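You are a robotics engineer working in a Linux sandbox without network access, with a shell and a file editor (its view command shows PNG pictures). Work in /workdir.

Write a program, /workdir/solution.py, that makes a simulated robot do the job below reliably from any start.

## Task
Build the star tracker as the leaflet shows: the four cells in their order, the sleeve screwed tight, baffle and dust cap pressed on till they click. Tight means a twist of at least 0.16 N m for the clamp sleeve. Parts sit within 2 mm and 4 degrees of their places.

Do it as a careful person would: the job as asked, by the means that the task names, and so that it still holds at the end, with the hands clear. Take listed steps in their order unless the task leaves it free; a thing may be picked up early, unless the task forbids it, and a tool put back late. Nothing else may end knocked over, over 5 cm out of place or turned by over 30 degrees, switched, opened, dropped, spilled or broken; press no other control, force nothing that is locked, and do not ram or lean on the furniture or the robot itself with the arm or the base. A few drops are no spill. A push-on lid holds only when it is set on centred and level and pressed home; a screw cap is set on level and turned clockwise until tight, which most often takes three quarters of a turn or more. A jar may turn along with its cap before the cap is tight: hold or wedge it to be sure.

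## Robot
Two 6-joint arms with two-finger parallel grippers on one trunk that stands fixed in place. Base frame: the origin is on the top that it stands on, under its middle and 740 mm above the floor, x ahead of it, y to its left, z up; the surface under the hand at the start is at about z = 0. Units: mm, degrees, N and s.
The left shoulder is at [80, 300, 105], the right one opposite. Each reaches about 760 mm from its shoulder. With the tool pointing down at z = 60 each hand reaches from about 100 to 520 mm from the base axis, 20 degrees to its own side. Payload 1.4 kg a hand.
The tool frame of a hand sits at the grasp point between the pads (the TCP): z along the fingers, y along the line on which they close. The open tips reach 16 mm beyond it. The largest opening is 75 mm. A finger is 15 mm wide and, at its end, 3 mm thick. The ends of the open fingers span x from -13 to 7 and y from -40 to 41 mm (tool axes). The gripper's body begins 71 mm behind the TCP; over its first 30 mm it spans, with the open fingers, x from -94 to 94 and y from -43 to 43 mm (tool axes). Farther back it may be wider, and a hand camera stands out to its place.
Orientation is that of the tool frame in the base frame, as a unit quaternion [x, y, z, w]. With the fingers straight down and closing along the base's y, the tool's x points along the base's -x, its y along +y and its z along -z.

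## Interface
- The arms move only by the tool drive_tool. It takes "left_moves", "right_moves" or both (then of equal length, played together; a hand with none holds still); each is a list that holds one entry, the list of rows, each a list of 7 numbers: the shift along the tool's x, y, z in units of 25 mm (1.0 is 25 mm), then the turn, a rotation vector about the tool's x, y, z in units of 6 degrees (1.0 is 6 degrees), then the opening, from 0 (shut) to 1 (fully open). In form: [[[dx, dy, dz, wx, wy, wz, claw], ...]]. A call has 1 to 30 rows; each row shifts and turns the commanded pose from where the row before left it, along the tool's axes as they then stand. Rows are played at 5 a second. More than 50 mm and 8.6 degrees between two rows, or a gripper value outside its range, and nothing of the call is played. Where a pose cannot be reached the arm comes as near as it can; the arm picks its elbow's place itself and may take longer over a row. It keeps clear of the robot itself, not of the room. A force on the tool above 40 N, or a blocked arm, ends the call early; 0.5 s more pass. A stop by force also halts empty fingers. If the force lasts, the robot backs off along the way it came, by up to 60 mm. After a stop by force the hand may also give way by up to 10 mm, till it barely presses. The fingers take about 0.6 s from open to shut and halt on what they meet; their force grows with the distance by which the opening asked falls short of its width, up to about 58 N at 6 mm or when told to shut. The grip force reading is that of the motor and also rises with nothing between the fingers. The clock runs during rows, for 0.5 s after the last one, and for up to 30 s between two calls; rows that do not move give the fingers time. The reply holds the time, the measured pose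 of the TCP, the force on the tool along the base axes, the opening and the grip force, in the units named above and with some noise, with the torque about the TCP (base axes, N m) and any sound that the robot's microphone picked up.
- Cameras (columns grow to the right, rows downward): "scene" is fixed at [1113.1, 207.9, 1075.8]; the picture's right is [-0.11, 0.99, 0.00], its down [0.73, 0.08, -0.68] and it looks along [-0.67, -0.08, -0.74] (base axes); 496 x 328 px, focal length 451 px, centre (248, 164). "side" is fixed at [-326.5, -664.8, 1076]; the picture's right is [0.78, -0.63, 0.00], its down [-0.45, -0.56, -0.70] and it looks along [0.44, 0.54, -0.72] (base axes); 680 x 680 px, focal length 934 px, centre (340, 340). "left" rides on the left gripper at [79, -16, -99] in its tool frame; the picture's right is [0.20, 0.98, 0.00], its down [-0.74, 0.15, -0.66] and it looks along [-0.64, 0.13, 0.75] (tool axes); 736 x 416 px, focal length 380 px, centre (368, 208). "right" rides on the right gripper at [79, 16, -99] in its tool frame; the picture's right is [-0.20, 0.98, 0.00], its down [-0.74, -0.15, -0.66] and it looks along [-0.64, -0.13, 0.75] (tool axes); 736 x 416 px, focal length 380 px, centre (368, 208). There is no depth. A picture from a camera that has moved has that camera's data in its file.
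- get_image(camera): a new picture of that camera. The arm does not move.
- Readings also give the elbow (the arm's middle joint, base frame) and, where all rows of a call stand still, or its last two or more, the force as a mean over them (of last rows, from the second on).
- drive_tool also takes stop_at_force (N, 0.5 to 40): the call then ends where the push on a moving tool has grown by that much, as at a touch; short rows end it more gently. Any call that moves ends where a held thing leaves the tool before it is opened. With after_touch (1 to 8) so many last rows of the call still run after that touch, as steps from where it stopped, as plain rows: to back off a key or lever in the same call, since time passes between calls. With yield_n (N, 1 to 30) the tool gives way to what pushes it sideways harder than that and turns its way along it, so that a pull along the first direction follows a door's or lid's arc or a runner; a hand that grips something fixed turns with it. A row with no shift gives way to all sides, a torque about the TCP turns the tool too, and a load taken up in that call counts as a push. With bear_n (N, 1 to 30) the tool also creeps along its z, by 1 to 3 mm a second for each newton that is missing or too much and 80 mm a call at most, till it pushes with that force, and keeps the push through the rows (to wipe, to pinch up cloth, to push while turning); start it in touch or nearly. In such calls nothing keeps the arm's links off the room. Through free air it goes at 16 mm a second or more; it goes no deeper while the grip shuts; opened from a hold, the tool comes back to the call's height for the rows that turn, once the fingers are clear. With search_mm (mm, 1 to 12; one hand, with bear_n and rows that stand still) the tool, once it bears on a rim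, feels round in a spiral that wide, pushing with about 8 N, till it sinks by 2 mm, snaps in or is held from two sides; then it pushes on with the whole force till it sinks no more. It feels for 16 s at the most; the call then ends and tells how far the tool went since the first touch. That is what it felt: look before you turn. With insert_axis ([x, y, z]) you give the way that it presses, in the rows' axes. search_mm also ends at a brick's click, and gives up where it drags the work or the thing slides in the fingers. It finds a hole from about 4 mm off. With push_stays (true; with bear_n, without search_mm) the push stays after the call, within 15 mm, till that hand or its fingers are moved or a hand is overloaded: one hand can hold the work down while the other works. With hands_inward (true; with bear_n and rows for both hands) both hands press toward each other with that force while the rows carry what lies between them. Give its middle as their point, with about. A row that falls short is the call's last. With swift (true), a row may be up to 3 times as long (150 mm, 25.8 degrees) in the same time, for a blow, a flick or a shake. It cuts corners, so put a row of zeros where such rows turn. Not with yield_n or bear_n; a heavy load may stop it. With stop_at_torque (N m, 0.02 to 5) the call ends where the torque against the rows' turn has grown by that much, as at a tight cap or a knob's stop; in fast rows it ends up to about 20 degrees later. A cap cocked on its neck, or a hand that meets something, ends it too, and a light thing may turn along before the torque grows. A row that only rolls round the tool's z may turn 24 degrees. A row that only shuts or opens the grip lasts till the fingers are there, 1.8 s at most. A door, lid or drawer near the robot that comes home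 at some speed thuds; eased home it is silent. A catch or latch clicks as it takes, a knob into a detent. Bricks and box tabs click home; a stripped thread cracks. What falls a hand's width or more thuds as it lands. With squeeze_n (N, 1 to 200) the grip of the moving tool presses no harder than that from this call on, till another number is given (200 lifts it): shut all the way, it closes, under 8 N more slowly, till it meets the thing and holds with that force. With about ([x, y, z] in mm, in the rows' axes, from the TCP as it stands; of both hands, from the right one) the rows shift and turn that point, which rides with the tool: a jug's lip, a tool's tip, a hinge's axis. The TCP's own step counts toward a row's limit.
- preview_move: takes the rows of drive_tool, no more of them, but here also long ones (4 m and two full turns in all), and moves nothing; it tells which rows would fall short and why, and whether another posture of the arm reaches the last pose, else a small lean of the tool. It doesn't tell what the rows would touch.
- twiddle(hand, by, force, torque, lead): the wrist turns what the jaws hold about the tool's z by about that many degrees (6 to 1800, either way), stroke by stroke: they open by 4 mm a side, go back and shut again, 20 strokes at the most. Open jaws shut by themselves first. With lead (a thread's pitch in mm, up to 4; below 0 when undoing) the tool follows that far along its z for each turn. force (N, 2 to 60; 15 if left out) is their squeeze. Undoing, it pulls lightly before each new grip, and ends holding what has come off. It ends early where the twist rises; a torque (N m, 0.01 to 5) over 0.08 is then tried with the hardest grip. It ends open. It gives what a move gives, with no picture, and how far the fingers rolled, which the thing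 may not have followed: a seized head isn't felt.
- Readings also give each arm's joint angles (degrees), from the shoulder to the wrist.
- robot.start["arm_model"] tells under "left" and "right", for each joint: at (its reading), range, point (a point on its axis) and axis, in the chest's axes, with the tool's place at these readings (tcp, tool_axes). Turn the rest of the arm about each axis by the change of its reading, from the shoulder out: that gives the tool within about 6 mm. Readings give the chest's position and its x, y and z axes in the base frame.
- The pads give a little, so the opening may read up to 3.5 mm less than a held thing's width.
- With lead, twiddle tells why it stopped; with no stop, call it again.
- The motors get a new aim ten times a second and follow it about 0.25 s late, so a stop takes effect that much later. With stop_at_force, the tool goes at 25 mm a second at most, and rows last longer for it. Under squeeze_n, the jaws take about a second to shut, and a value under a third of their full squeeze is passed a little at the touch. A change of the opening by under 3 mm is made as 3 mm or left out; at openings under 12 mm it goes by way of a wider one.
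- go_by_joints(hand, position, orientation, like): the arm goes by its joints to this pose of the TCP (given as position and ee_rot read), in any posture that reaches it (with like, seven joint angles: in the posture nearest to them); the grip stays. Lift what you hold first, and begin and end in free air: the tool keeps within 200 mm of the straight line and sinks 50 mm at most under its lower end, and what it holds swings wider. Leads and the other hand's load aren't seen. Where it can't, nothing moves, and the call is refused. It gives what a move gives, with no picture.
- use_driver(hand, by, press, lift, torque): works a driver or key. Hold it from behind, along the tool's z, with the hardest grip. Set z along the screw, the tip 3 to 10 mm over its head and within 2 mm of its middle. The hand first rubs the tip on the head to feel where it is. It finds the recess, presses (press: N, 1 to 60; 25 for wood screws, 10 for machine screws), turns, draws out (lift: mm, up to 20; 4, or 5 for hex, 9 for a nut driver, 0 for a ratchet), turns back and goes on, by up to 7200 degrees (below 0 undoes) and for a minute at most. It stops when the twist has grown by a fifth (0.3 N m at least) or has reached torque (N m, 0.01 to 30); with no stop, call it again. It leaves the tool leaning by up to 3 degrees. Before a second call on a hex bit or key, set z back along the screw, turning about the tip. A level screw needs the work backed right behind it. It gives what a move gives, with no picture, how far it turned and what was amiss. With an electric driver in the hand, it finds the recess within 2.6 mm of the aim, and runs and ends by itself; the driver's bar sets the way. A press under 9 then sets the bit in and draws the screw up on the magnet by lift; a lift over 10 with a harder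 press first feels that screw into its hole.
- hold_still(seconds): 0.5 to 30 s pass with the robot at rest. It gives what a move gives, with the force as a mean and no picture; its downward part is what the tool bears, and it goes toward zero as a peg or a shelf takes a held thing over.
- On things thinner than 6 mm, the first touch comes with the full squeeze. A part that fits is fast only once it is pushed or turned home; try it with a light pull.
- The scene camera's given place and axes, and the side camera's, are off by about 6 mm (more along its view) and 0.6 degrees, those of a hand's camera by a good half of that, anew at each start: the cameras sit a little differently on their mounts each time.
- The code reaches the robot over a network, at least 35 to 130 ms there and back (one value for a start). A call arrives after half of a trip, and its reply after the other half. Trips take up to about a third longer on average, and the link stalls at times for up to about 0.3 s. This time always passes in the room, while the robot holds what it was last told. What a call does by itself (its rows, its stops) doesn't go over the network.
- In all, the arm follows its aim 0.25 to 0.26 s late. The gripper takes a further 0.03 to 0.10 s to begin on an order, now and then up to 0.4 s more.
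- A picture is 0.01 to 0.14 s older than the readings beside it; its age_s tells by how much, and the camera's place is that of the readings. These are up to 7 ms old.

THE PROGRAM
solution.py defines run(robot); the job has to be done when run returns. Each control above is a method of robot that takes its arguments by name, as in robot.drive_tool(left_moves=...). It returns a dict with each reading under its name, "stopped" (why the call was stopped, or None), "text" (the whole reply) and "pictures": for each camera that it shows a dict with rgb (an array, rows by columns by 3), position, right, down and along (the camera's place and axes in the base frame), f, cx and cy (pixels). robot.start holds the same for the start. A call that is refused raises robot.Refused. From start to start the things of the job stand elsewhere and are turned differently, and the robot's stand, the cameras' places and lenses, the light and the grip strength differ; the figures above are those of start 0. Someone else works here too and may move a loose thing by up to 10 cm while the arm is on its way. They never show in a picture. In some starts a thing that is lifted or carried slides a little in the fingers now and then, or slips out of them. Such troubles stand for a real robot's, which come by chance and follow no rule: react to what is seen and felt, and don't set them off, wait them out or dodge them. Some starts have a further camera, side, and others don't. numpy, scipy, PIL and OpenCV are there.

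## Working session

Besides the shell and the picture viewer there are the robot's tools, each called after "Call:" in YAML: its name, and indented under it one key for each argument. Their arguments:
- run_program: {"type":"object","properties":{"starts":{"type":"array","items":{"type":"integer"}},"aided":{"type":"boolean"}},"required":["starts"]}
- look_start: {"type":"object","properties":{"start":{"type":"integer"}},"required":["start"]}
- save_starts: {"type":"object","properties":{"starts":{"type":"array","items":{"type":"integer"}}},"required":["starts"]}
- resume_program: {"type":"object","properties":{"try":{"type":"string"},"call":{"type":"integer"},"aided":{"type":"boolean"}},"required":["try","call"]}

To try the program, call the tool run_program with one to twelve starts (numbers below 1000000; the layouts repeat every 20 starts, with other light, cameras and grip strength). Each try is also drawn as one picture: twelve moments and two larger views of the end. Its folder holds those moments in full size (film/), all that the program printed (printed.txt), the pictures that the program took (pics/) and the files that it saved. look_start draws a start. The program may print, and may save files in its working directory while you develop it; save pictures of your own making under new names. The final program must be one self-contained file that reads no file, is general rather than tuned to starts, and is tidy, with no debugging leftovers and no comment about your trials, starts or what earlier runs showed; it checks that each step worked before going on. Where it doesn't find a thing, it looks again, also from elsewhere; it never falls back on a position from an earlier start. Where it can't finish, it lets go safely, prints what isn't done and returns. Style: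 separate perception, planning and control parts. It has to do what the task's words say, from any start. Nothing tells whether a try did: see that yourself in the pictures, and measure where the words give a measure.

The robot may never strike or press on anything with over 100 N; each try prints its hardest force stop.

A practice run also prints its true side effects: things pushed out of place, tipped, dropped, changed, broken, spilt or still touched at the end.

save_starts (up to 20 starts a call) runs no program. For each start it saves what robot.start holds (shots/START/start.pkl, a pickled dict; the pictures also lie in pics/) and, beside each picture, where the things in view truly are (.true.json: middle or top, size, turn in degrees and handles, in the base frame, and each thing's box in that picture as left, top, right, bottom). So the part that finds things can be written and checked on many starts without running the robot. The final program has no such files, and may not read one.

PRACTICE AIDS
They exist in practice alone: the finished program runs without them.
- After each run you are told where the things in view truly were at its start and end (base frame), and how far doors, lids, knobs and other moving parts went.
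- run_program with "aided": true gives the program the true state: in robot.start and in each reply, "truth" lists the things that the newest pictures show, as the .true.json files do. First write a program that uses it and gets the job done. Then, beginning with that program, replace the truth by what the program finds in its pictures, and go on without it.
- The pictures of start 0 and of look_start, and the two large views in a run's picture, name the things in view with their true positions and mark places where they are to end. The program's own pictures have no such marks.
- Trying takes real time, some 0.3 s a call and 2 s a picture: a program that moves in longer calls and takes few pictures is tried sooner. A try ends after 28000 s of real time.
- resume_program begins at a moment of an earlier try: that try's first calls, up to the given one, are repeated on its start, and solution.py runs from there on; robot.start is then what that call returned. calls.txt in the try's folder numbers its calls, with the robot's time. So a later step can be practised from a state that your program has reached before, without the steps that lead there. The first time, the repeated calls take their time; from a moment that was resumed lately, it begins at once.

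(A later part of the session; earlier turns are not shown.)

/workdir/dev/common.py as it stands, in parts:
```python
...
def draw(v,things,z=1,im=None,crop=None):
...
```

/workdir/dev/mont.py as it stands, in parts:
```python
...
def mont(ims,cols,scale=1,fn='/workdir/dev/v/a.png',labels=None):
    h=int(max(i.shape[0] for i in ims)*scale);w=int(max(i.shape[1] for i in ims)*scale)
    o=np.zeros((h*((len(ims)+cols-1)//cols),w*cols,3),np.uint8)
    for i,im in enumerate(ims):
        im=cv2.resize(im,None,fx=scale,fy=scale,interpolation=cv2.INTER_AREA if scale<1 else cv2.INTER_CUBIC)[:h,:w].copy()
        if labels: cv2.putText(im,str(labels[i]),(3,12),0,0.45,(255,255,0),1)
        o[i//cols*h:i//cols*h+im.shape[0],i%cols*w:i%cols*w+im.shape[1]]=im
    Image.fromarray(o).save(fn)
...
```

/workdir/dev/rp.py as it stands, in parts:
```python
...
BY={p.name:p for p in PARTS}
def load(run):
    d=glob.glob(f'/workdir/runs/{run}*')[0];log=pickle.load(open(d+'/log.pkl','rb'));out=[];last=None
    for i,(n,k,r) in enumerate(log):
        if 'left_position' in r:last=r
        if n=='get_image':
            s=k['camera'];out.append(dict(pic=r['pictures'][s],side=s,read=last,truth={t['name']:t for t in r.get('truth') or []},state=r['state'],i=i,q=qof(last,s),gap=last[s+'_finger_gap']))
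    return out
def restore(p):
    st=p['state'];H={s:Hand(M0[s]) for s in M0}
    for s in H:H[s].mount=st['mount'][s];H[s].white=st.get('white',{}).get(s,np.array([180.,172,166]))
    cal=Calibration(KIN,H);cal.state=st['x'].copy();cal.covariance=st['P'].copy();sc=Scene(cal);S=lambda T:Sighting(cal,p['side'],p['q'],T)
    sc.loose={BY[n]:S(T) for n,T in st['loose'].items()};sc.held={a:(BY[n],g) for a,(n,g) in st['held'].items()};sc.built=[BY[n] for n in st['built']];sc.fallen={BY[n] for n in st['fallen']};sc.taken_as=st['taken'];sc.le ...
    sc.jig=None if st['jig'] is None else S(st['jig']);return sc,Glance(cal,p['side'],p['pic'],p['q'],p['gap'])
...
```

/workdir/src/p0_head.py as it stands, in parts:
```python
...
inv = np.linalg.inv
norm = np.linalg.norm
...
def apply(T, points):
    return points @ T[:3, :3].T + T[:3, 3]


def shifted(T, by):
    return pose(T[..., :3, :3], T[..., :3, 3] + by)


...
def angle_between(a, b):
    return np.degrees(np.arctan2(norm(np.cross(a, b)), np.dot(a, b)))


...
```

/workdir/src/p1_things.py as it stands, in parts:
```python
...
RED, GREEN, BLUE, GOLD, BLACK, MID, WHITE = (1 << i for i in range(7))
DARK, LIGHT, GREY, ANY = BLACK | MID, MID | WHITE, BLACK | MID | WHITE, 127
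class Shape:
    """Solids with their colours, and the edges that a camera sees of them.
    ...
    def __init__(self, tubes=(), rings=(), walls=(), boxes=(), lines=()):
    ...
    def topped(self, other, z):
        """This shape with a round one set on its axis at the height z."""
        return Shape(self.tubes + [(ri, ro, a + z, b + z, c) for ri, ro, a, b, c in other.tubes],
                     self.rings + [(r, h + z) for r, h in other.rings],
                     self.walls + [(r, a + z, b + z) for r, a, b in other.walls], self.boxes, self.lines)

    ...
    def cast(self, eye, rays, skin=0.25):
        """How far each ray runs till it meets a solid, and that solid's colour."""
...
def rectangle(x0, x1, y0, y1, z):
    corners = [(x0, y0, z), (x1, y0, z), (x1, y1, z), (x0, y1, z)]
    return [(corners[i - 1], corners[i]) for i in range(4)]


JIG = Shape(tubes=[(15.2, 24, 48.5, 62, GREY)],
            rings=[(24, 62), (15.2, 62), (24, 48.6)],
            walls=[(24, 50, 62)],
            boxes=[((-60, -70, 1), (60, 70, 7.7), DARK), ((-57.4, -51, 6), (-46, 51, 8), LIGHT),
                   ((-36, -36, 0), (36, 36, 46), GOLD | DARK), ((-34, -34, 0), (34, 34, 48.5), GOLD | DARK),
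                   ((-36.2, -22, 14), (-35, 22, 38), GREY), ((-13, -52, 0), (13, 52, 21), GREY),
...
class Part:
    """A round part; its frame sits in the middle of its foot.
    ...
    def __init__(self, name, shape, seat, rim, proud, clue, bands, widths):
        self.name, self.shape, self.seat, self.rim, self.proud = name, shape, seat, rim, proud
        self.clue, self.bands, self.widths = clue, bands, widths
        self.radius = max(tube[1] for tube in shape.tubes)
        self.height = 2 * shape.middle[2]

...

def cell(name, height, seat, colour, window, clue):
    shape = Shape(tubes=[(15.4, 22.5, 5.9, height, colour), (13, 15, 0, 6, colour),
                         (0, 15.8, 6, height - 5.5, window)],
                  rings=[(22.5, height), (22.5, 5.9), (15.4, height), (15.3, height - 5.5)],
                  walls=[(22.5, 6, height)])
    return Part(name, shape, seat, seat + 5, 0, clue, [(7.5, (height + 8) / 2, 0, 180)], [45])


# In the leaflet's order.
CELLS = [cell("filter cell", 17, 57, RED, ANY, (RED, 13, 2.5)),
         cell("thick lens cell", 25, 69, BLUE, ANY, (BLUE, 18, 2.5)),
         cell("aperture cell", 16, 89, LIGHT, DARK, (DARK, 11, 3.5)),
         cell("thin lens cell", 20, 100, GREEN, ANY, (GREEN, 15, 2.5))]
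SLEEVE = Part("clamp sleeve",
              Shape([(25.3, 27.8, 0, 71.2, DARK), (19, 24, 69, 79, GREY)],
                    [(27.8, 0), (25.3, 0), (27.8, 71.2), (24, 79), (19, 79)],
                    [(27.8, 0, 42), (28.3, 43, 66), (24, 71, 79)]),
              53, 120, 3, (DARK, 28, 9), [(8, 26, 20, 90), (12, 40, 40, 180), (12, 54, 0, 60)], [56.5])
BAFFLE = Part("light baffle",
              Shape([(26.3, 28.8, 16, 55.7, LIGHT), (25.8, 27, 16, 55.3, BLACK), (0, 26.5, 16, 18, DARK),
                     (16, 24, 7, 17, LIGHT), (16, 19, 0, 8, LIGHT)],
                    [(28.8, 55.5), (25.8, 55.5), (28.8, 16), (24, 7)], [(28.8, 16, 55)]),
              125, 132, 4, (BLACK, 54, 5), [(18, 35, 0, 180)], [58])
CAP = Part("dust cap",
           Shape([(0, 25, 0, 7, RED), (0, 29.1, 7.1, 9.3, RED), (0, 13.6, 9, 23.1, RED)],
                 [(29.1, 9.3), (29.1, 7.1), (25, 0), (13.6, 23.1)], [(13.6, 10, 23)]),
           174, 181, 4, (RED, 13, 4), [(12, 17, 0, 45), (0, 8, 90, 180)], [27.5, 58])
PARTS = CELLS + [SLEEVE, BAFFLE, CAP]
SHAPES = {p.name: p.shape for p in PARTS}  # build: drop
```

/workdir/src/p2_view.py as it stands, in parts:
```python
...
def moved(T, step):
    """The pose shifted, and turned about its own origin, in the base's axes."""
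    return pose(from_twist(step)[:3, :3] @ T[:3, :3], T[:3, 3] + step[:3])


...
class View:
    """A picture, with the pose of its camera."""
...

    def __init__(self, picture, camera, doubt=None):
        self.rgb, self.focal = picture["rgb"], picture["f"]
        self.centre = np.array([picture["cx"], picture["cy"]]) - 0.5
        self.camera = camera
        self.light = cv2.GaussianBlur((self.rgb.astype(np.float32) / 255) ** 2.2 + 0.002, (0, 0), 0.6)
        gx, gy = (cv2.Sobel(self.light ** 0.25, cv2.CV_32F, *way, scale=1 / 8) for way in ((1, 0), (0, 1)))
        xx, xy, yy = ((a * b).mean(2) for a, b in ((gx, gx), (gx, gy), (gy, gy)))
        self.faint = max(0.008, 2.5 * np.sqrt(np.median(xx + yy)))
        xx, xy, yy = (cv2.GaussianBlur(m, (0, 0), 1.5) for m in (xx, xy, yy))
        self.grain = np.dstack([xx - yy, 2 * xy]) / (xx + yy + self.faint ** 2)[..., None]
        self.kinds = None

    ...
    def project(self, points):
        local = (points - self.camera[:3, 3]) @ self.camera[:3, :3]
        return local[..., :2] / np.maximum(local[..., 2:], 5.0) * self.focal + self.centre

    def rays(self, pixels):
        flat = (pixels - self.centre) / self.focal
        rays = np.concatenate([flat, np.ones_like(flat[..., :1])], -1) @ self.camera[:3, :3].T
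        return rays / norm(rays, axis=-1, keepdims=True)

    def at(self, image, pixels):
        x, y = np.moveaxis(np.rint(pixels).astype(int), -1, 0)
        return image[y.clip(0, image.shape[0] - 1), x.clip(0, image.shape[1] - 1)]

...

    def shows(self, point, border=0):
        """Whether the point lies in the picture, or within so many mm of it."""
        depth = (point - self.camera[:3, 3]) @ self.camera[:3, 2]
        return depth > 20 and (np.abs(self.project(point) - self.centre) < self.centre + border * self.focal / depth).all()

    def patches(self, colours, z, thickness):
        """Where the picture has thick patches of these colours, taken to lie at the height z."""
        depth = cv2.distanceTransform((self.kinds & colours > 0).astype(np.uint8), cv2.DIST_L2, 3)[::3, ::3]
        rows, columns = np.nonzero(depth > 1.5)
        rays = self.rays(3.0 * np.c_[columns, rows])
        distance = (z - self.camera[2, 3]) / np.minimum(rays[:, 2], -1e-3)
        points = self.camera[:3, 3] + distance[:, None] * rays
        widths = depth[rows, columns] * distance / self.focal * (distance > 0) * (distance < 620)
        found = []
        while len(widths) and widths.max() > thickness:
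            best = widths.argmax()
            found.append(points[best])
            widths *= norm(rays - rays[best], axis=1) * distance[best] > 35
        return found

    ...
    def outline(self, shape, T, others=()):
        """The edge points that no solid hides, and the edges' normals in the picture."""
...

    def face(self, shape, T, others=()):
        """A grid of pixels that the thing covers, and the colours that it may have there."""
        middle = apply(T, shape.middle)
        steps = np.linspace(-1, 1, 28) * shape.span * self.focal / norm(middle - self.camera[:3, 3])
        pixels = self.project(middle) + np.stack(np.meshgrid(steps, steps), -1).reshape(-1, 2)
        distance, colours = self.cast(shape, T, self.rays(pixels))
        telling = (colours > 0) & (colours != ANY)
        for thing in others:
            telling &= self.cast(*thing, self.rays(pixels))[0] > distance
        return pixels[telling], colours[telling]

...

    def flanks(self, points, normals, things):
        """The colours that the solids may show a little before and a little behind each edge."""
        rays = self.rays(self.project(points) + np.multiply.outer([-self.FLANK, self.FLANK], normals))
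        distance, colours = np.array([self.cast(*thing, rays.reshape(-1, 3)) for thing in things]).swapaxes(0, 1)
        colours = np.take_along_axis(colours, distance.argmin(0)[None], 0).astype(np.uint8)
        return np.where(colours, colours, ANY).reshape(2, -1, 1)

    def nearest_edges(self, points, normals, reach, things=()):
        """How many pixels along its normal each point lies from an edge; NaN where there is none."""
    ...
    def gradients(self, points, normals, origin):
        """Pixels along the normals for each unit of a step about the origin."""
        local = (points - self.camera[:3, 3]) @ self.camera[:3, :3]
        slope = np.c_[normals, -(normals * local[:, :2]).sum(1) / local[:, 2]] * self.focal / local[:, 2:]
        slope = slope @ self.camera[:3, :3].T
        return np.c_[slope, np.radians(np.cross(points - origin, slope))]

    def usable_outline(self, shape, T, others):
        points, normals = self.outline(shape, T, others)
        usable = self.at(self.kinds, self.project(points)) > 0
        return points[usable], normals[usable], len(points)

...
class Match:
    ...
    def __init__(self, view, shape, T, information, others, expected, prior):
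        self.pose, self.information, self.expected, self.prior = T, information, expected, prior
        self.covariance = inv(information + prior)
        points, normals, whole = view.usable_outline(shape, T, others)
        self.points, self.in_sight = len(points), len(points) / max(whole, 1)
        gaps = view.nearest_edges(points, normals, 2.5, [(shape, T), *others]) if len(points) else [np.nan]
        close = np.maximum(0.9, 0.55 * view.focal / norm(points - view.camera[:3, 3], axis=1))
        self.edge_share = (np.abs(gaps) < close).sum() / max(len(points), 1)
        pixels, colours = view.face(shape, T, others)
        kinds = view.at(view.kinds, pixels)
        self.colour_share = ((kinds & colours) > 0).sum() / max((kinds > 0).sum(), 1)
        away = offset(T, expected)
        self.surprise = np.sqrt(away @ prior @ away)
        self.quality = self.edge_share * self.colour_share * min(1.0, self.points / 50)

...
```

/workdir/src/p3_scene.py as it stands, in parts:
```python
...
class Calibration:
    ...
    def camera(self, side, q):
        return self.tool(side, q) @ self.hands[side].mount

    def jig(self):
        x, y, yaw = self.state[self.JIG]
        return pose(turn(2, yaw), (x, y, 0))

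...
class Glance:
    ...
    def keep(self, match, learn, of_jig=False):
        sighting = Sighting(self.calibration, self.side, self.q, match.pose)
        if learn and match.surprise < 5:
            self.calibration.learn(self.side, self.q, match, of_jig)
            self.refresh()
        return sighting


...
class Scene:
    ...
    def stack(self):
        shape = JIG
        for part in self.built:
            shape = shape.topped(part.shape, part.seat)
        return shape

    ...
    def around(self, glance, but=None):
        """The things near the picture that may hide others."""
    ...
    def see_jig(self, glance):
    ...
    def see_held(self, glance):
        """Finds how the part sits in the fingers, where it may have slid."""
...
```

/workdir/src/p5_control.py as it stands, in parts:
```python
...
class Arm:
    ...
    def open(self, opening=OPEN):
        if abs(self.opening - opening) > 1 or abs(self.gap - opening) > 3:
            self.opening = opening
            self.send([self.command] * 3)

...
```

View /workdir/dev/v/a.png

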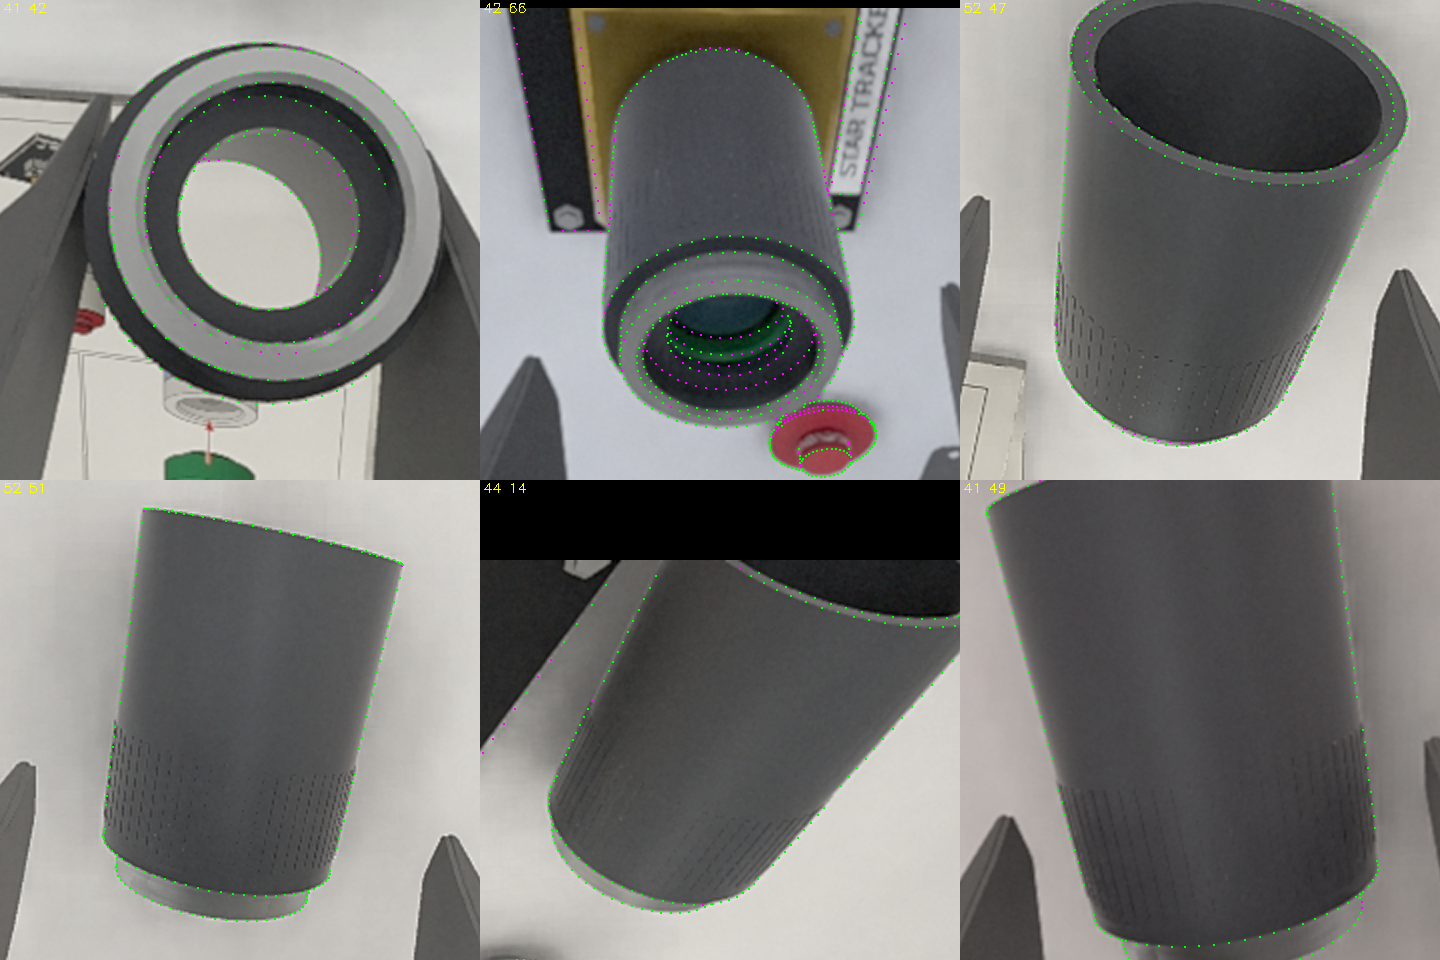

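```bash
cd /workdir; python3 - <<'E'
import re
p='src/p1_things.py';s=open(p).read()
a=s.index('def cell(');b=s.index('PARTS = CELLS')
s=s[:a]+'''def cell(name, height, seat, colour, window, clue):
    """A ring with a spigot under it and a chamfered bore; `window` is the radius of what shows on the bore's floor."""
    floor = height - 5.35
    shape = Shape(tubes=[(16.4, 22.5, 5.2, height, colour), (15.3, 17, 5.2, height - 1.3, colour | DARK),
                         (12.5, 15, 0, 6, colour), (0, 16, 5.5, floor, DARK if colour == LIGHT else ANY)],
                  rings=[(22.5, height), (22.5, 5.2), (16.4, height), (15.3, height - 1.3), (15, floor),
                         (window, floor), (15, 0.5)],
                  walls=[(22.5, 5.2, height)])
    return Part(name, shape, seat, seat + 5, 0, clue, [(7.5, (height + 8) / 2, 0, 180)], [45])


# In the leaflet's order.
CELLS = [cell("filter cell", 17, 57, RED, 12.5, (RED, 13, 2.5)),
         cell("thick lens cell", 25, 69, BLUE, 12.5, (BLUE, 18, 2.5)),
         cell("aperture cell", 16, 89, LIGHT, 4.9, (DARK, 11, 3.5)),
         cell("thin lens cell", 20, 100, GREEN, 12.5, (GREEN, 15, 2.5))]
SLEEVE = Part("clamp sleeve",
              Shape(tubes=[(25.4, 27.9, 0, 71, DARK), (24.2, 26, 1.3, 70, DARK), (14, 26, 67.5, 71, DARK),
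                           (20.4, 24, 70, 79, GREY), (19.2, 21, 70, 77.7, GREY)],
                    rings=[(27.8, 0), (25.4, 0), (24.2, 1.3), (27.9, 71), (24, 71), (14, 71), (24, 79),
                           (20.4, 79), (19.2, 77.7)],
                    walls=[(27.8, 0, 42), (28.2, 43, 66), (24, 71, 79)]),
              53, 120, 3, (DARK, 28, 9), [(8, 26, 20, 90), (12, 40, 40, 180), (12, 54, 0, 60)], [56.5])
BAFFLE = Part("light baffle",
              Shape(tubes=[(26.5, 29, 16.2, 56, LIGHT), (26.2, 27.2, 17, 55.6, BLACK), (0, 27, 16.5, 18, DARK),
                           (16, 24, 7.1, 17, LIGHT), (16, 19, 0, 8, LIGHT)],
                    rings=[(29, 56), (26.5, 56), (29, 16.2), (24, 7.1)],
                    walls=[(29, 16, 56)]),
              125, 132, 4, (BLACK, 54, 5), [(18, 35, 0, 180)], [58])
CAP = Part("dust cap",
           Shape(tubes=[(0, 25.5, 0.7, 7, RED | DARK), (0, 29, 6, 9, RED), (0, 14, 8, 22.1, RED | GREY),
                        (0, 13, 8, 23, RED | DARK)],
                 rings=[(25.5, 0.7), (29, 6), (29, 9), (14, 22.1), (13, 23)],
                 walls=[(14, 10, 22)]),
           175, 181, 4, (RED, 13, 4), [(12, 17, 0, 45), (0, 8, 90, 180)], [28, 58])
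'''+s[b:]
open(p,'w').write(s)

p='src/p2_view.py';s=open(p).read()
s=s.replace("def __init__(self, picture, camera, doubt=None):","def __init__(self, picture, camera):")
a=s.index('    def face(');b=s.index('    def flanks(')
s=s[:a]+'''    def face(self, shape, T, points, others=()):
        """A grid of pixels that the thing covers between these points, and the colours that it may have there."""
        if not len(points):
            return np.zeros((0, 2)), np.zeros(0, np.uint8)
        corners = self.project(points)
        pixels = np.stack(np.meshgrid(*np.linspace(corners.min(0), corners.max(0), 22).T), -1).reshape(-1, 2)
        distance, colours = self.cast(shape, T, self.rays(pixels))
        telling = (colours > 0) & (colours != ANY)
        for thing in others:
            telling &= self.cast(*thing, self.rays(pixels))[0] > distance
        return pixels[telling], colours[telling]

    def slide(self, shape, T, reach, others=()):
        """The pose within `reach` across the line of sight that matches best, and how well."""
        points, normals = self.outline(shape, T, others)
        near = self.shows(points, reach / 2)
        points, normals = points[near], normals[near]
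        pixels, colours = self.face(shape, T, points, others)
        if len(points) < 10 or len(pixels) < 5:
            return T, -1.0
        middle = points.mean(0)
        distance = norm(middle - self.camera[:3, 3])
        most = np.ceil(reach * self.focal / distance / 2)
        steps = 2.0 * np.arange(-most, most + 1)
        shifts = np.stack(np.meshgrid(steps, steps), -1).reshape(-1, 1, 2)
        few, fewer = slice(0, None, 1 + len(points) // 150), slice(0, None, 1 + len(pixels) // 120)
        nx, ny = normals[few].T
        grain = self.at(self.grain, self.project(points[few]) + shifts)
        kinds = self.at(self.kinds, pixels[fewer] + shifts)
        match = ((grain * np.c_[nx * nx - ny * ny, 2 * nx * ny]).sum(2).mean(1)
                 + 0.5 * np.where(kinds & colours[fewer], 1, -1.0 * (kinds > 0)).mean(1))
        ray = self.rays(self.project(middle) + shifts[match.argmax(), 0])
        return shifted(T, self.camera[:3, 3] + distance * ray - middle), match.max()

'''+s[b:]
a=s.index('    def shows(');b=s.index('    def patches(')
s=s[:a]+'''    def shows(self, points, border=0):
        """Whether each point lies in the picture, or within so many mm of it."""
        depth = ((points - self.camera[:3, 3]) @ self.camera[:3, 2])[..., None]
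        margin = border * self.focal / np.maximum(depth, 20)
        return ((depth > 20) & (np.abs(self.project(points) - self.centre) < self.centre + margin)).all(-1)

'''+s[b:]
s=s.replace("pixels, colours = view.face(shape, T, others)\n        kinds","pixels, colours = view.face(shape, T, points, others)\n        kinds")
open(p,'w').write(s)
E
cd dev; export OMP_NUM_THREADS=1 OPENBLAS_NUM_THREADS=1; python3 rp.py 024_start41 "[43,44,46,19]" 1; python3 rp.py 024_start52 "[54,55,49,51]" 1; python3 rp.py 024_start42 "[56,61,64,66,72,73,79,83,87]" 1 None 3; cp v/a.png v/a1.png; python3 rp.py 024_start44 "[19]" 1
```

```text
pic 43
   held [n265 sight0.82 e0.94 c1.00 s5.0]
   slid? [n266 sight0.82 e0.96 c1.00 s4.0]
   jig [n174 sight0.86 e0.71 c0.97 s2.3]
pic 44
   held [n265 sight0.82 e0.93 c0.96 s3.8]
   slid? [n265 sight0.82 e0.94 c0.96 s3.9]
   jig [n159 sight0.82 e0.58 c0.90 s1.3]
pic 46
   held [n265 sight0.82 e0.94 c0.99 s3.3]
   jig [n177 sight0.84 e0.67 c0.94 s1.7]
pic 19
   held [n179 sight0.83 e0.61 c1.00 s2.8]
pic 54
   held [n229 sight0.85 e0.90 c1.00 s0.6]
   jig [n145 sight0.24 e0.80 c0.97 s1.1]
pic 55
   held [n229 sight0.85 e0.86 c1.00 s0.5]
   jig [n186 sight0.30 e0.74 c0.96 s1.8]
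pic 49
   held [n218 sight0.80 e0.90 c1.00 s1.0]
   jig [n66 sight0.11 e0.82 c0.96 s2.1]
pic 51
   jig [n78 sight0.12 e0.92 c0.99 s2.1]
pic 56
   held [n295 sight0.82 e0.89 c1.00 s1.4]
   jig [n137 sight0.78 e0.49 c0.90 s2.4]
pic 61
   held [n275 sight0.81 e0.89 c0.98 s1.4]
   jig [n132 sight0.70 e0.35 c0.95 s1.2]
pic 64
   held [n278 sight0.82 e0.86 c1.00 s1.4]
   jig [n108 sight0.62 e0.83 c0.98 s1.7]
pic 66
   jig [n141 sight0.58 e0.54 c0.94 s2.1]
   seated? [n349 sight1.00 e0.87 c1.00 s0.7] [n349 sight1.00 e0.87 c1.00 s0.5]
pic 72
   held [n151 sight0.67 e0.70 c0.99 s1.1]
   jig [n293 sight0.53 e0.78 c0.98 s2.4]
pic 73
   held [n149 sight0.67 e0.67 c0.97 s0.9]
   jig [n230 sight0.49 e0.90 c0.99 s1.5]
pic 79
   jig [n112 sight0.30 e0.88 c0.97 s0.8]
   seated? [n204 sight1.00 e0.88 c0.97 s2.8] [n204 sight1.00 e0.89 c0.97 s0.4]
pic 83
   held [n143 sight0.79 e0.75 c0.99 s1.0]
   jig [n140 sight0.24 e0.74 c0.94 s3.9]
pic 87
   held [n143 sight0.79 e0.61 c0.98 s1.1]
   jig [n130 sight0.24 e0.66 c0.94 s3.2]
pic 19
   jig [n251 sight0.55 e0.50 c0.90 s4.1]
   found thick lens cell [ 178.  -287.8    4.6   -0.6    0.3    0. ] [n202 sight1.00 e0.92 c0.98 s1.2]
```

View /workdir/dev/v/a1.png

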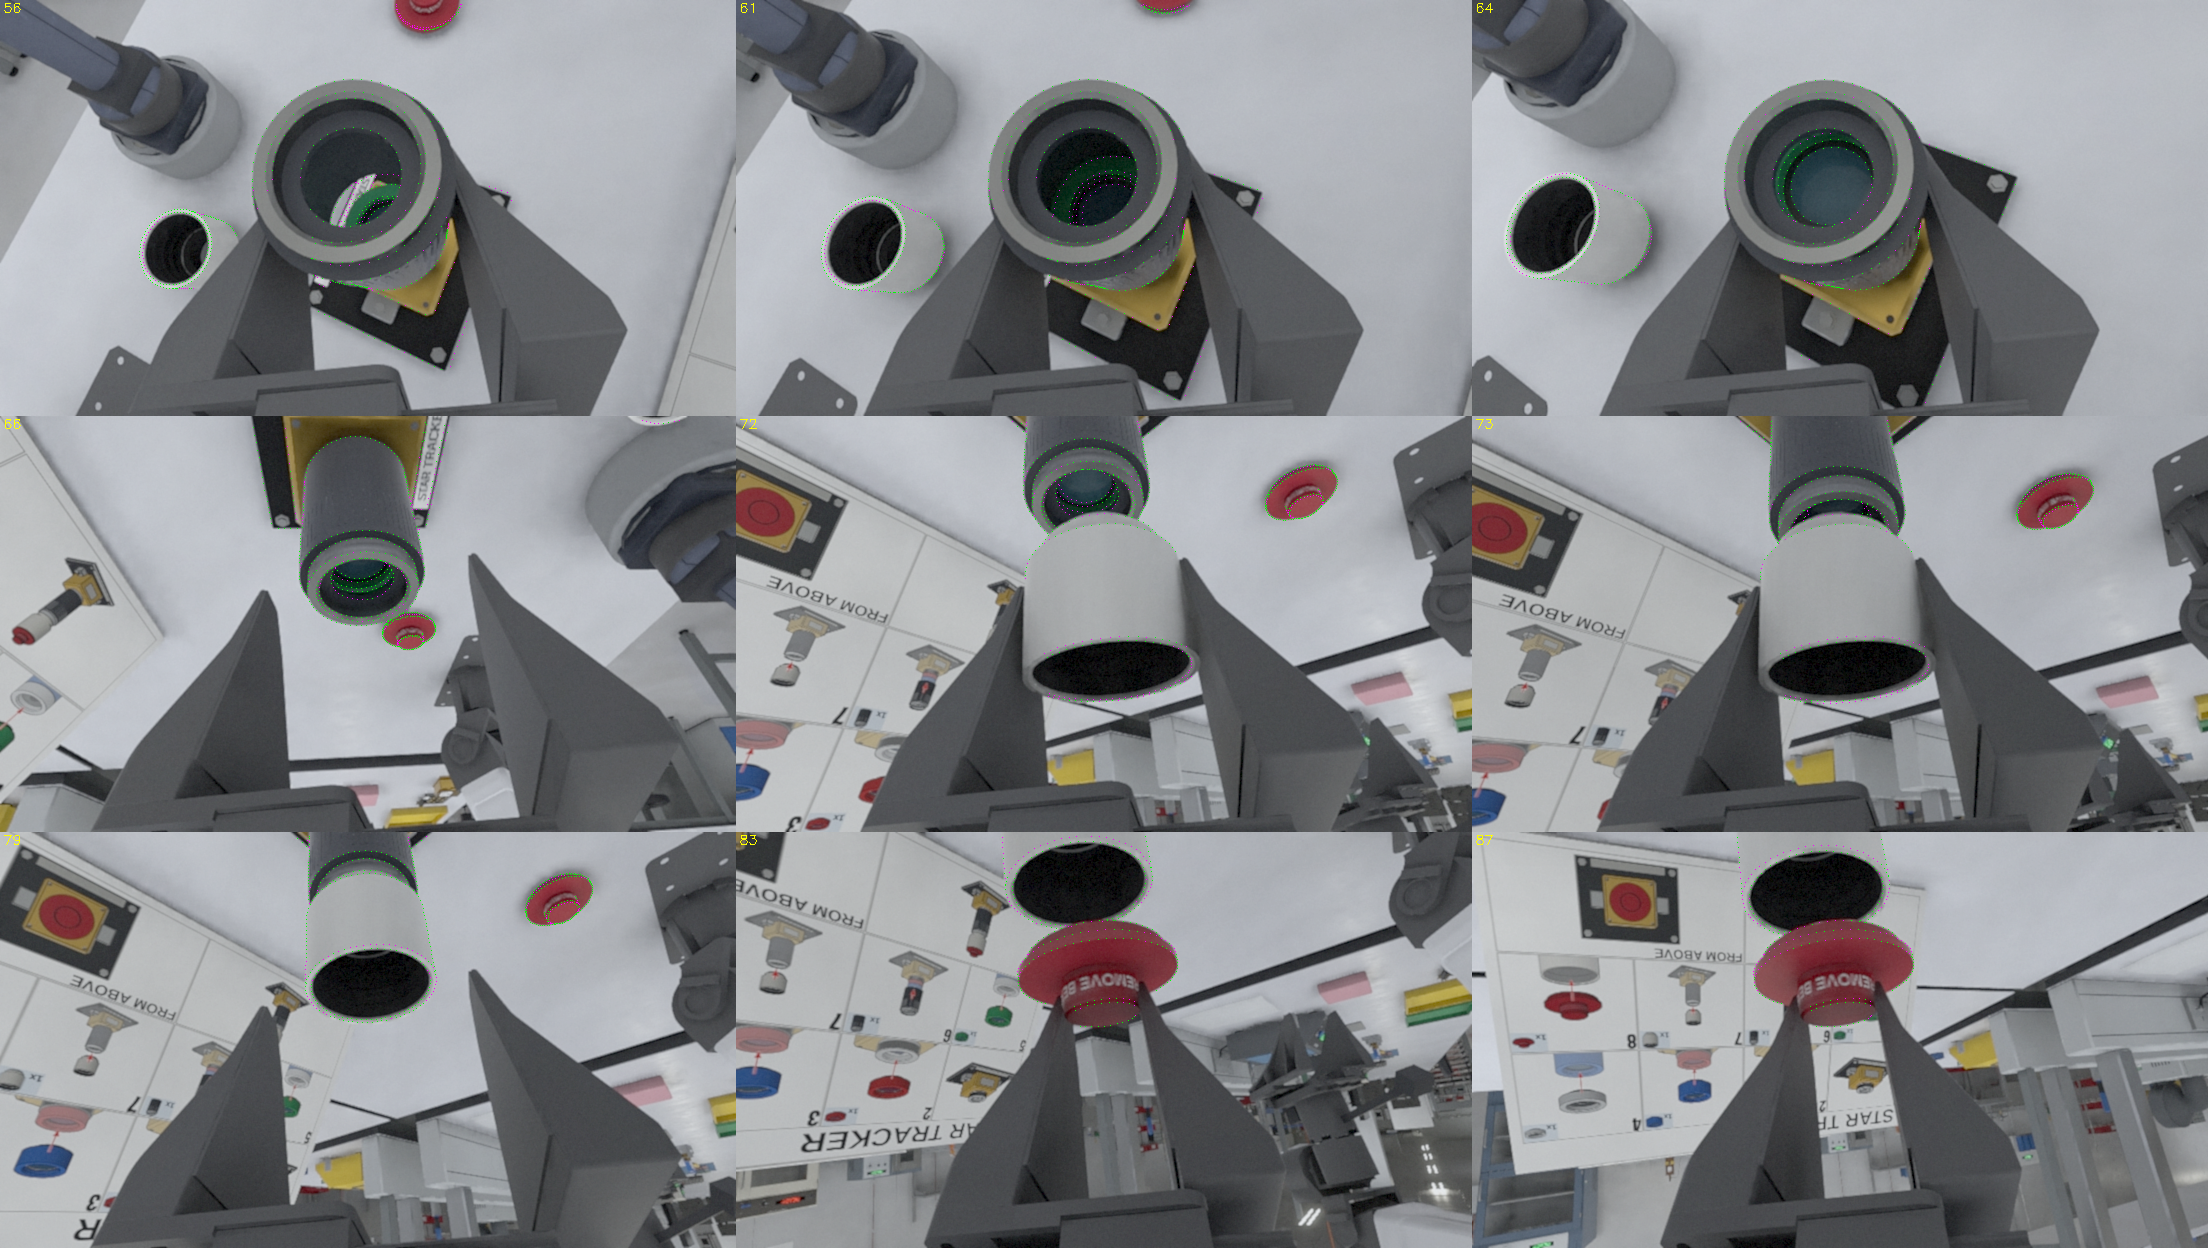

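```bash
cd /workdir/dev; export OMP_NUM_THREADS=1 OPENBLAS_NUM_THREADS=1; cat > t44.py <<'E'
from rp import *
import io,contextlib
out=[]
for run in sys.argv[1:]:
    P=load(run);last=np.zeros(3)
    for i,p in enumerate(P):
        if p['state']['jig'] is None: continue
        sc,g=restore(p)
        with contextlib.redirect_stdout(io.StringIO()):
            if g.side in sc.held: sc.see_held(g)
            ok=sc.see_jig(g)
        if not ok: continue
        rel=inv(g.view.camera)@sc.jig.pose;eye=inv(rel)[:3,3]
        if norm(eye)>330 or norm(eye-last)<10: continue
        last=eye
        out.append(dict(run=run,i=i,built=[b.name for b in sc.built],rel=rel,rgb=g.view.rgb,f=g.view.focal,c=g.view.centre+.5,kinds=g.view.kinds,others=[(s,inv(g.view.camera)@X) for s,X in sc.around(g,JIG)]))
print(len(out));pickle.dump(out,open('jig.pkl','wb'))
E
time python3 t44.py 024_start41 024_start42 024_start44 024_start52; cat > t45.py <<'E'
from rp import *
D=pickle.load(open('jig.pkl','rb'));ims=[]
def st(d,J=JIG):
    for n in d['built']: J=J.topped(BY[n].shape,BY[n].seat)
    return J
good=[]
for k,d in enumerate(D):
    v=View(dict(rgb=d['rgb'],f=d['f'],cx=d['c'][0],cy=d['c'][1]),np.eye(4));v.kinds=d['kinds']
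    P,_,w=v.usable_outline(JIG,d['rel'],d['others']);good.append((len(P)/norm(d['rel'][:3,3])**1.5,k,v))
good.sort(key=lambda g:-g[0]);sel=[];
for s,k,v in good:
    if all(angle_between(inv(D[k]['rel'])[:3,3],inv(D[j]['rel'])[:3,3])>20 for j,_ in sel): sel.append((k,v))
for k,v in sel[:4]:
    d=D[k];z=3;h=140;c=v.project(apply(d['rel'],JIG.middle)).astype(int);im=np.pad(draw(v,[(st(d),d['rel'])]+d['others'],z),((h*z,h*z),(h*z,h*z),(0,0)));ims.append(im[c[1]*z:(c[1]+2*h)*z,c[0]*z:(c[0]+2*h)*z])
mont(ims,2)
E
python3 t45.py
```

```text
90
real	0m24.591s
user	0m24.338s
sys	0m0.248s
```

View /workdir/dev/v/a.png

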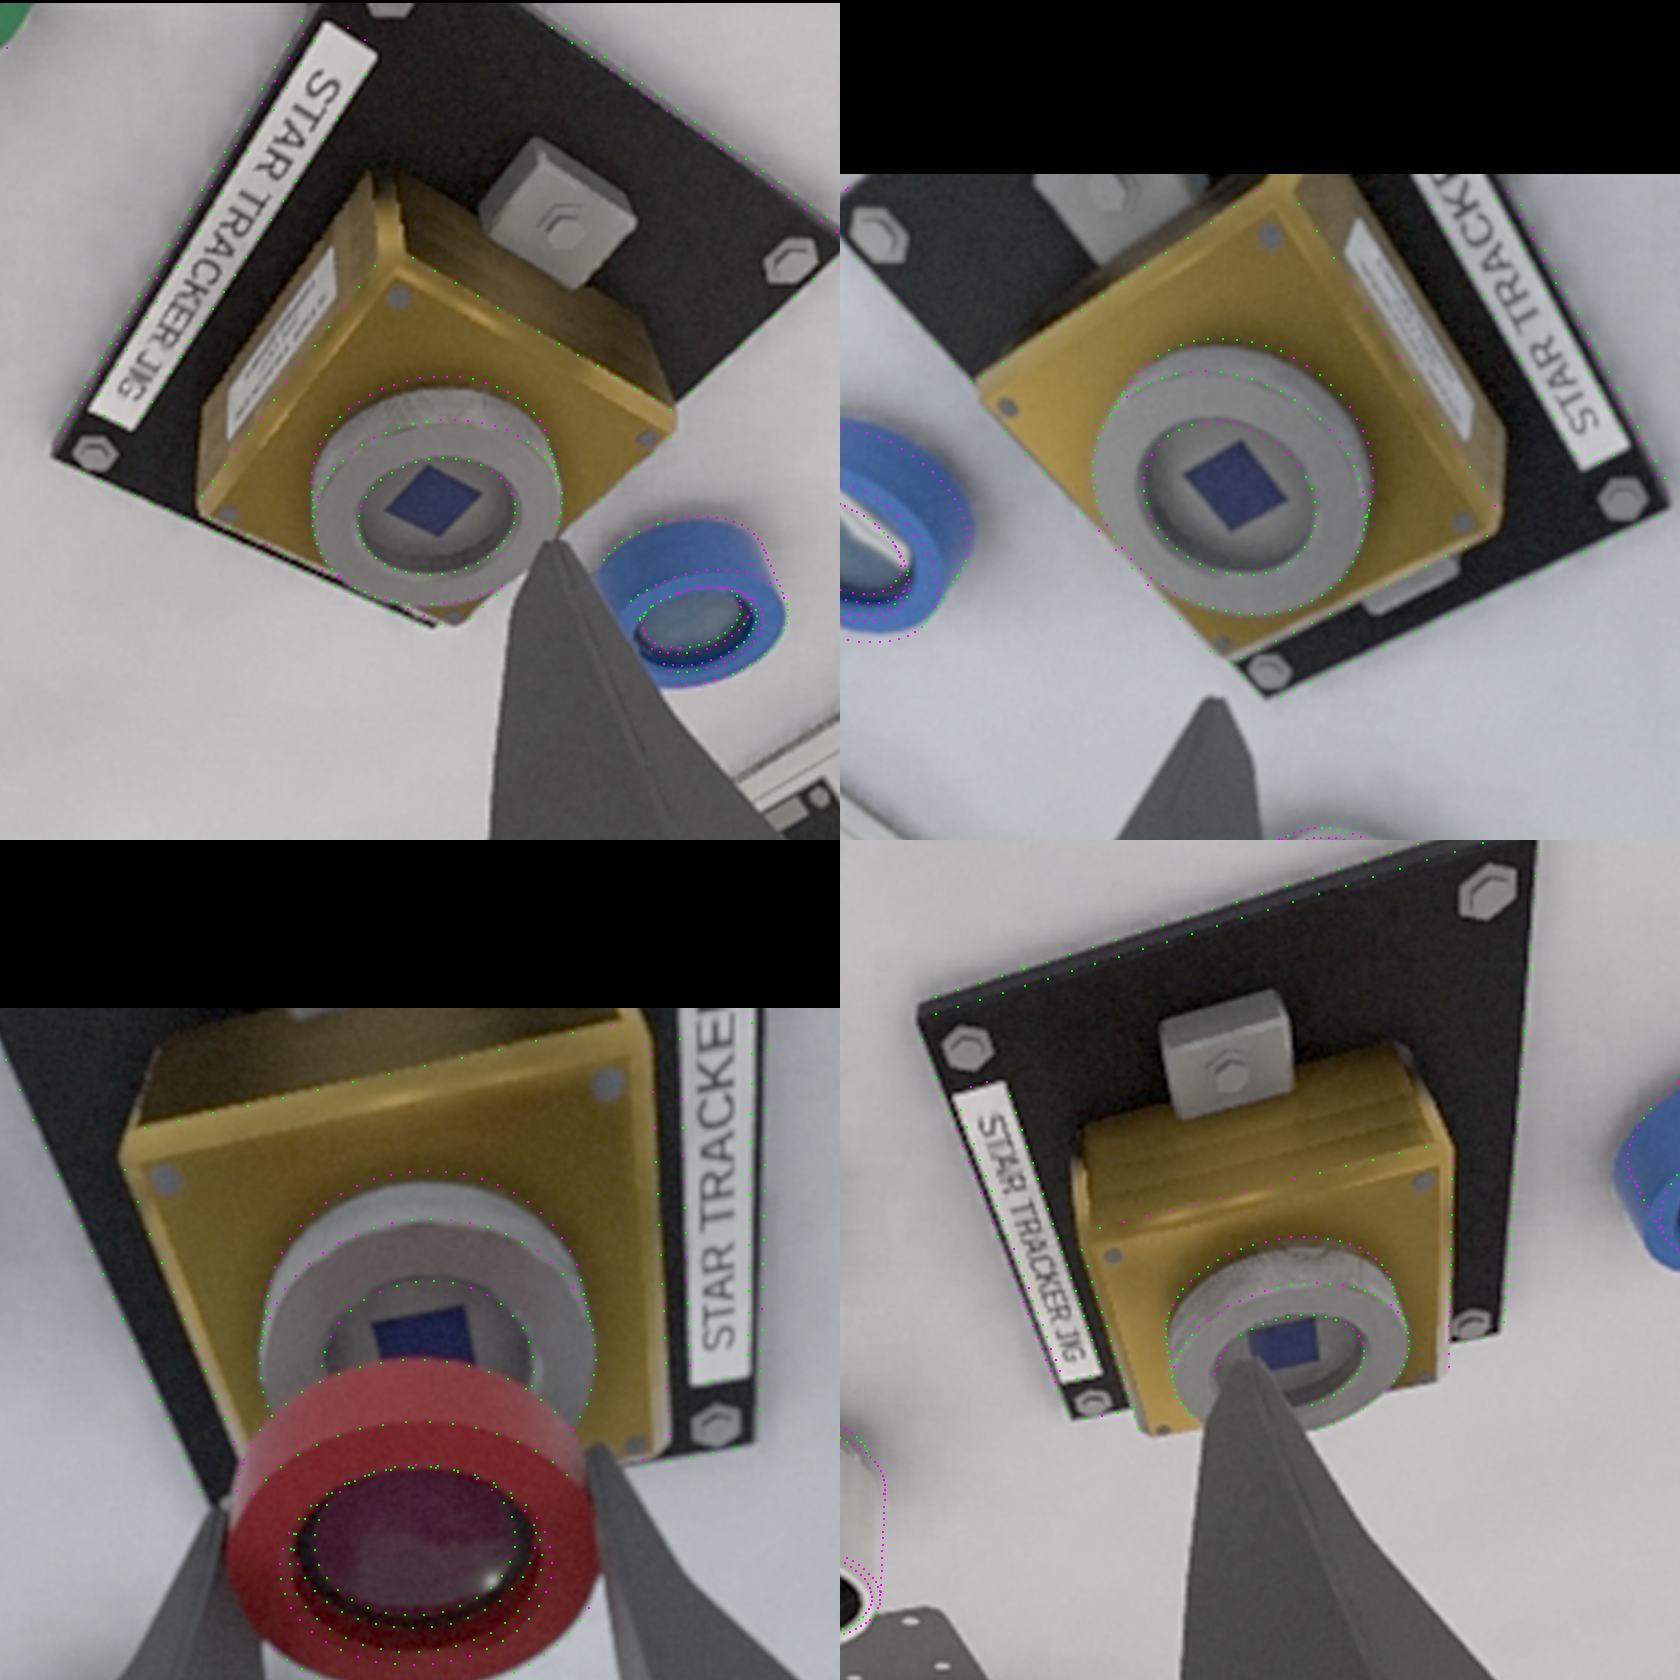

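```bash
cd /workdir/dev; export OMP_NUM_THREADS=1 OPENBLAS_NUM_THREADS=1; cat > t46.py <<'E'
from rp import *
np.set_printoptions(precision=2)
D=pickle.load(open('jig.pkl','rb'))
V=[]
for d in D:
    v=View(dict(rgb=d['rgb'],f=d['f'],cx=d['c'][0],cy=d['c'][1]),np.eye(4));v.kinds=d['kinds'];v.grain=None;V.append([v,d['rel'].copy(),d['others'],d])
def make(px,py,pt,pb,l0,l1,ly,lz,h,hz,h2,R,zf,r1,r2,d2,s,sz,zfl):
    return Shape(tubes=[(r1,R,zf-.5,62,GREY),(r2,R,zf,62-d2,GREY),(0,r2+1,zf,zfl,ANY)],rings=[(R,62),(r1,62),(r2,62-d2),(R,zf)],walls=[(R,zf,62)],
      boxes=[((-px,-py,pb),(px,py,pt),DARK),((l0,-ly,6),(l1,ly,lz),GREY),((-h,-h,0),(h,h,hz),GOLD|DARK),((-h2,-h2,0),(h2,h2,zf),GOLD|DARK),((-36.2,-22,14),(-35,22,38),GREY),((-13,-52,0),(13,52,21),GREY)],
      lines=rectangle(-px,px,-py,py,pt)+rectangle(-px,px,-py,py,pb)+rectangle(l0,l1,-ly,ly,lz)+rectangle(-h,h,-h,h,hz)+rectangle(-h2,h2,-h2,h2,zf)+rectangle(-s,s,-s,s,sz))
x0=dict(px=60,py=70,pt=7.9,pb=.5,l0=-57.4,l1=-46,ly=51,lz=8.3,h=36,hz=47,h2=33,R=24,zf=50,r1=16.4,r2=15.3,d2=1.3,s=7,sz=57,zfl=56)
names=list(x0);x=np.array(list(x0.values()),float);xs=x.copy();S=np.ones(len(x));S[names.index('R')]=.3
def st(d,J):
    for n in d['built']: J=J.topped(BY[n].shape,BY[n].seat)
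    return J
def ed(s,eye):
    E=[np.c_[r*np.cos(t),r*np.sin(t),0*t+z,-np.sin(t),np.cos(t),0*t,0*t+(k if k<4 else 4)] for k,(r,z) in enumerate(s.rings) for t in [np.linspace(0,2*np.pi,50,endpoint=False)]]
    for k,(a,b) in enumerate(s.lines):
        a=np.array(a,float);b=np.array(b,float);t=np.linspace(.1,.9,14)[:,None];E.append(np.c_[a+t*(b-a),0*t+(b-a)/norm(b-a),0*t+5+k//4])
    return np.vstack(E)
for reach in (3,3,2.5,2,2,1.6):
    J0=make(**dict(zip(names,x)));Js=[make(**dict(zip(names,x+1e-3*e))) for e in np.eye(len(x))];H=np.diag(1/S**2);b=-(x-xs)/S**2;keep=[];stat=np.zeros((11,3));cache={}
    for v,T,others,d in V:
        key=len(d['built'])
        if key not in cache: sh=st(d,J0);E=ed(sh,0);cache[key]=sh,E,np.array([(ed(st(d,j),0)[:,:3]-E[:,:3])/1e-3 for j in Js])
        sh,E,dE=cache[key]
        P=apply(T,E[:,:3]);dist=norm(P,axis=1);rays=P/dist[:,None]
        ok=np.all([v.cast(*t,rays)[0]>dist for t in [(sh,T),*others]],0)&(v.at(v.kinds,v.project(P))>0)
        P=P[ok];N=v.normals(P,E[ok,3:6]@T[:3,:3].T);g=v.nearest_edges(P,N,reach,[(sh,T),*others]);f=~np.isnan(g)
        for k in range(len(stat)): m=E[ok,6]==k;stat[k]+=m.sum(),(np.abs(g[m])<.9).sum(),f[m].sum()
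        Jp=v.gradients(P,N,T[:3,3]);Jx=((dE[:,ok]@T[:3,:3].T)*Jp[:,:3]).sum(2).T
        Jp,Jx,g=Jp[f],Jx[f],g[f];w=1/(1+(g*4/reach)**2)
        A=Jp.T@(Jp*w[:,None])+np.diag(1/np.array([3,3,3,2,2,2.])**2);B=Jp.T@(Jx*w[:,None]);bp=Jp.T@(w*g)
        H+=Jx.T@(Jx*w[:,None])-B.T@inv(A)@B;b+=Jx.T@(w*g)-B.T@inv(A)@bp;keep.append((A,B,bp))
    dx=np.linalg.solve(H,b);x+=dx
    for e,(A,B,bp) in zip(V,keep): e[1]=moved(e[1],inv(A)@(bp-B@dx))
print({k:round(a,2) for k,a in zip(names,x.tolist())})
for r,s in zip('Rtop r1 r2 foot stack ptop pbot label house house2 sensor'.split(),stat): print('   ',r,int(s[0]),round(s[1]/max(s[0],1),2),round(s[2]/max(s[0],1),2))
E
time python3 t46.py
```

```text
{'px': 60.39, 'py': 70.35, 'pt': 6.61, 'pb': 0.5, 'l0': -57.95, 'l1': -46.71, 'ly': 50.36, 'lz': 7.91, 'h': 36.26, 'hz': 45.04, 'h2': 33.25, 'R': 23.88, 'zf': 48.39, 'r1': 16.44, 'r2': 15.45, 'd2': 1.37, 's': 7.11, 'sz': 55.94, 'zfl': 56.0}
    Rtop 1274 0.59 0.73
    r1 348 0.78 0.83
    r2 348 0.79 0.9
    foot 898 0.51 0.65
    stack 7922 0.71 0.77
    ptop 1401 0.86 0.88
    pbot 278 0.96 0.97
    label 1290 0.96 0.96
    house 1843 0.73 0.79
    house2 1930 0.75 0.85
    sensor 390 0.96 0.97
real	0m8.251s
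user	0m7.702s
sys	0m0.540s
```

```bash
cd /workdir/dev; export OMP_NUM_THREADS=1 OPENBLAS_NUM_THREADS=1; python3 - <<'E'
s=open('t46.py').read()
s=s.replace("s,sz,zfl):\n    return Shape(","s,sz,zfl,rf,zr,s1,s2,s3,s4,s5,s6):\n    J=Shape(").replace("(R,zf)],walls","(rf,zr)],walls").replace("tubes=[(r1,R,zf-.5,62,GREY),(r2,R,zf,62-d2,GREY)","tubes=[(r1,min(R,rf),zr-.5,62,GREY),(r2,20,zf,62-d2,GREY)")
s=s.replace("x0=dict(","    J.ss=[s1,s2,s3,s4,s5,s6];return J\nx0=dict(rf=24,zr=50,s1=0,s2=0,s3=0,s4=0,s5=0,s6=0,").replace("hz=47","hz=45").replace("zf=50,r1","zf=48,r1").replace("pt=7.9","pt=6.5").replace("sz=57","sz=56")
s=s.replace("    for n in d['built']: J=J.topped(BY[n].shape,BY[n].seat)","    for n,e in zip(d['built'],J.ss): J=J.topped(BY[n].shape,BY[n].seat+e)")
s=s.replace("(k if k<4 else 4)","(k if k<4 else 11+(k-4)%7 if k<32 else 4)").replace("np.zeros((11,3))","np.zeros((18,3))").replace("sensor'","sensor Rtop Rbot r1 r2 floor window spigot'")
open('t47.py','w').write(s)
E
time python3 t47.py
```

```text
{'rf': 23.99, 'zr': 51.55, 's1': 0.42, 's2': 0.28, 's3': -0.02, 's4': -0.21, 's5': -0.46, 's6': 0.01, 'px': 60.32, 'py': 70.31, 'pt': 6.67, 'pb': 0.54, 'l0': -57.89, 'l1': -46.67, 'ly': 50.37, 'lz': 7.97, 'h': 36.22, 'hz': 45.0, 'h2': 33.15, 'R': 23.9, 'zf': 48.14, 'r1': 16.45, 'r2': 15.45, 'd2': 1.44, 's': 7.11, 'sz': 55.89, 'zfl': 56.0}
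    Rtop 1279 0.62 0.75
    r1 346 0.78 0.82
    r2 344 0.78 0.89
    foot 940 0.93 0.96
    stack 693 0.75 0.88
    ptop 1402 0.86 0.89
    pbot 279 0.97 0.97
    label 1291 0.96 0.96
    house 1847 0.76 0.8
    house2 1917 0.8 0.86
    sensor 390 0.96 0.98
    Rtop 2056 0.72 0.76
    Rbot 1335 0.7 0.75
    r1 1265 0.68 0.77
    r2 1032 0.76 0.82
    floor 610 0.56 0.7
    window 941 0.7 0.78
    spigot 0 0.0 0.0
real	0m9.497s
user	0m9.051s
sys	0m0.440s
```

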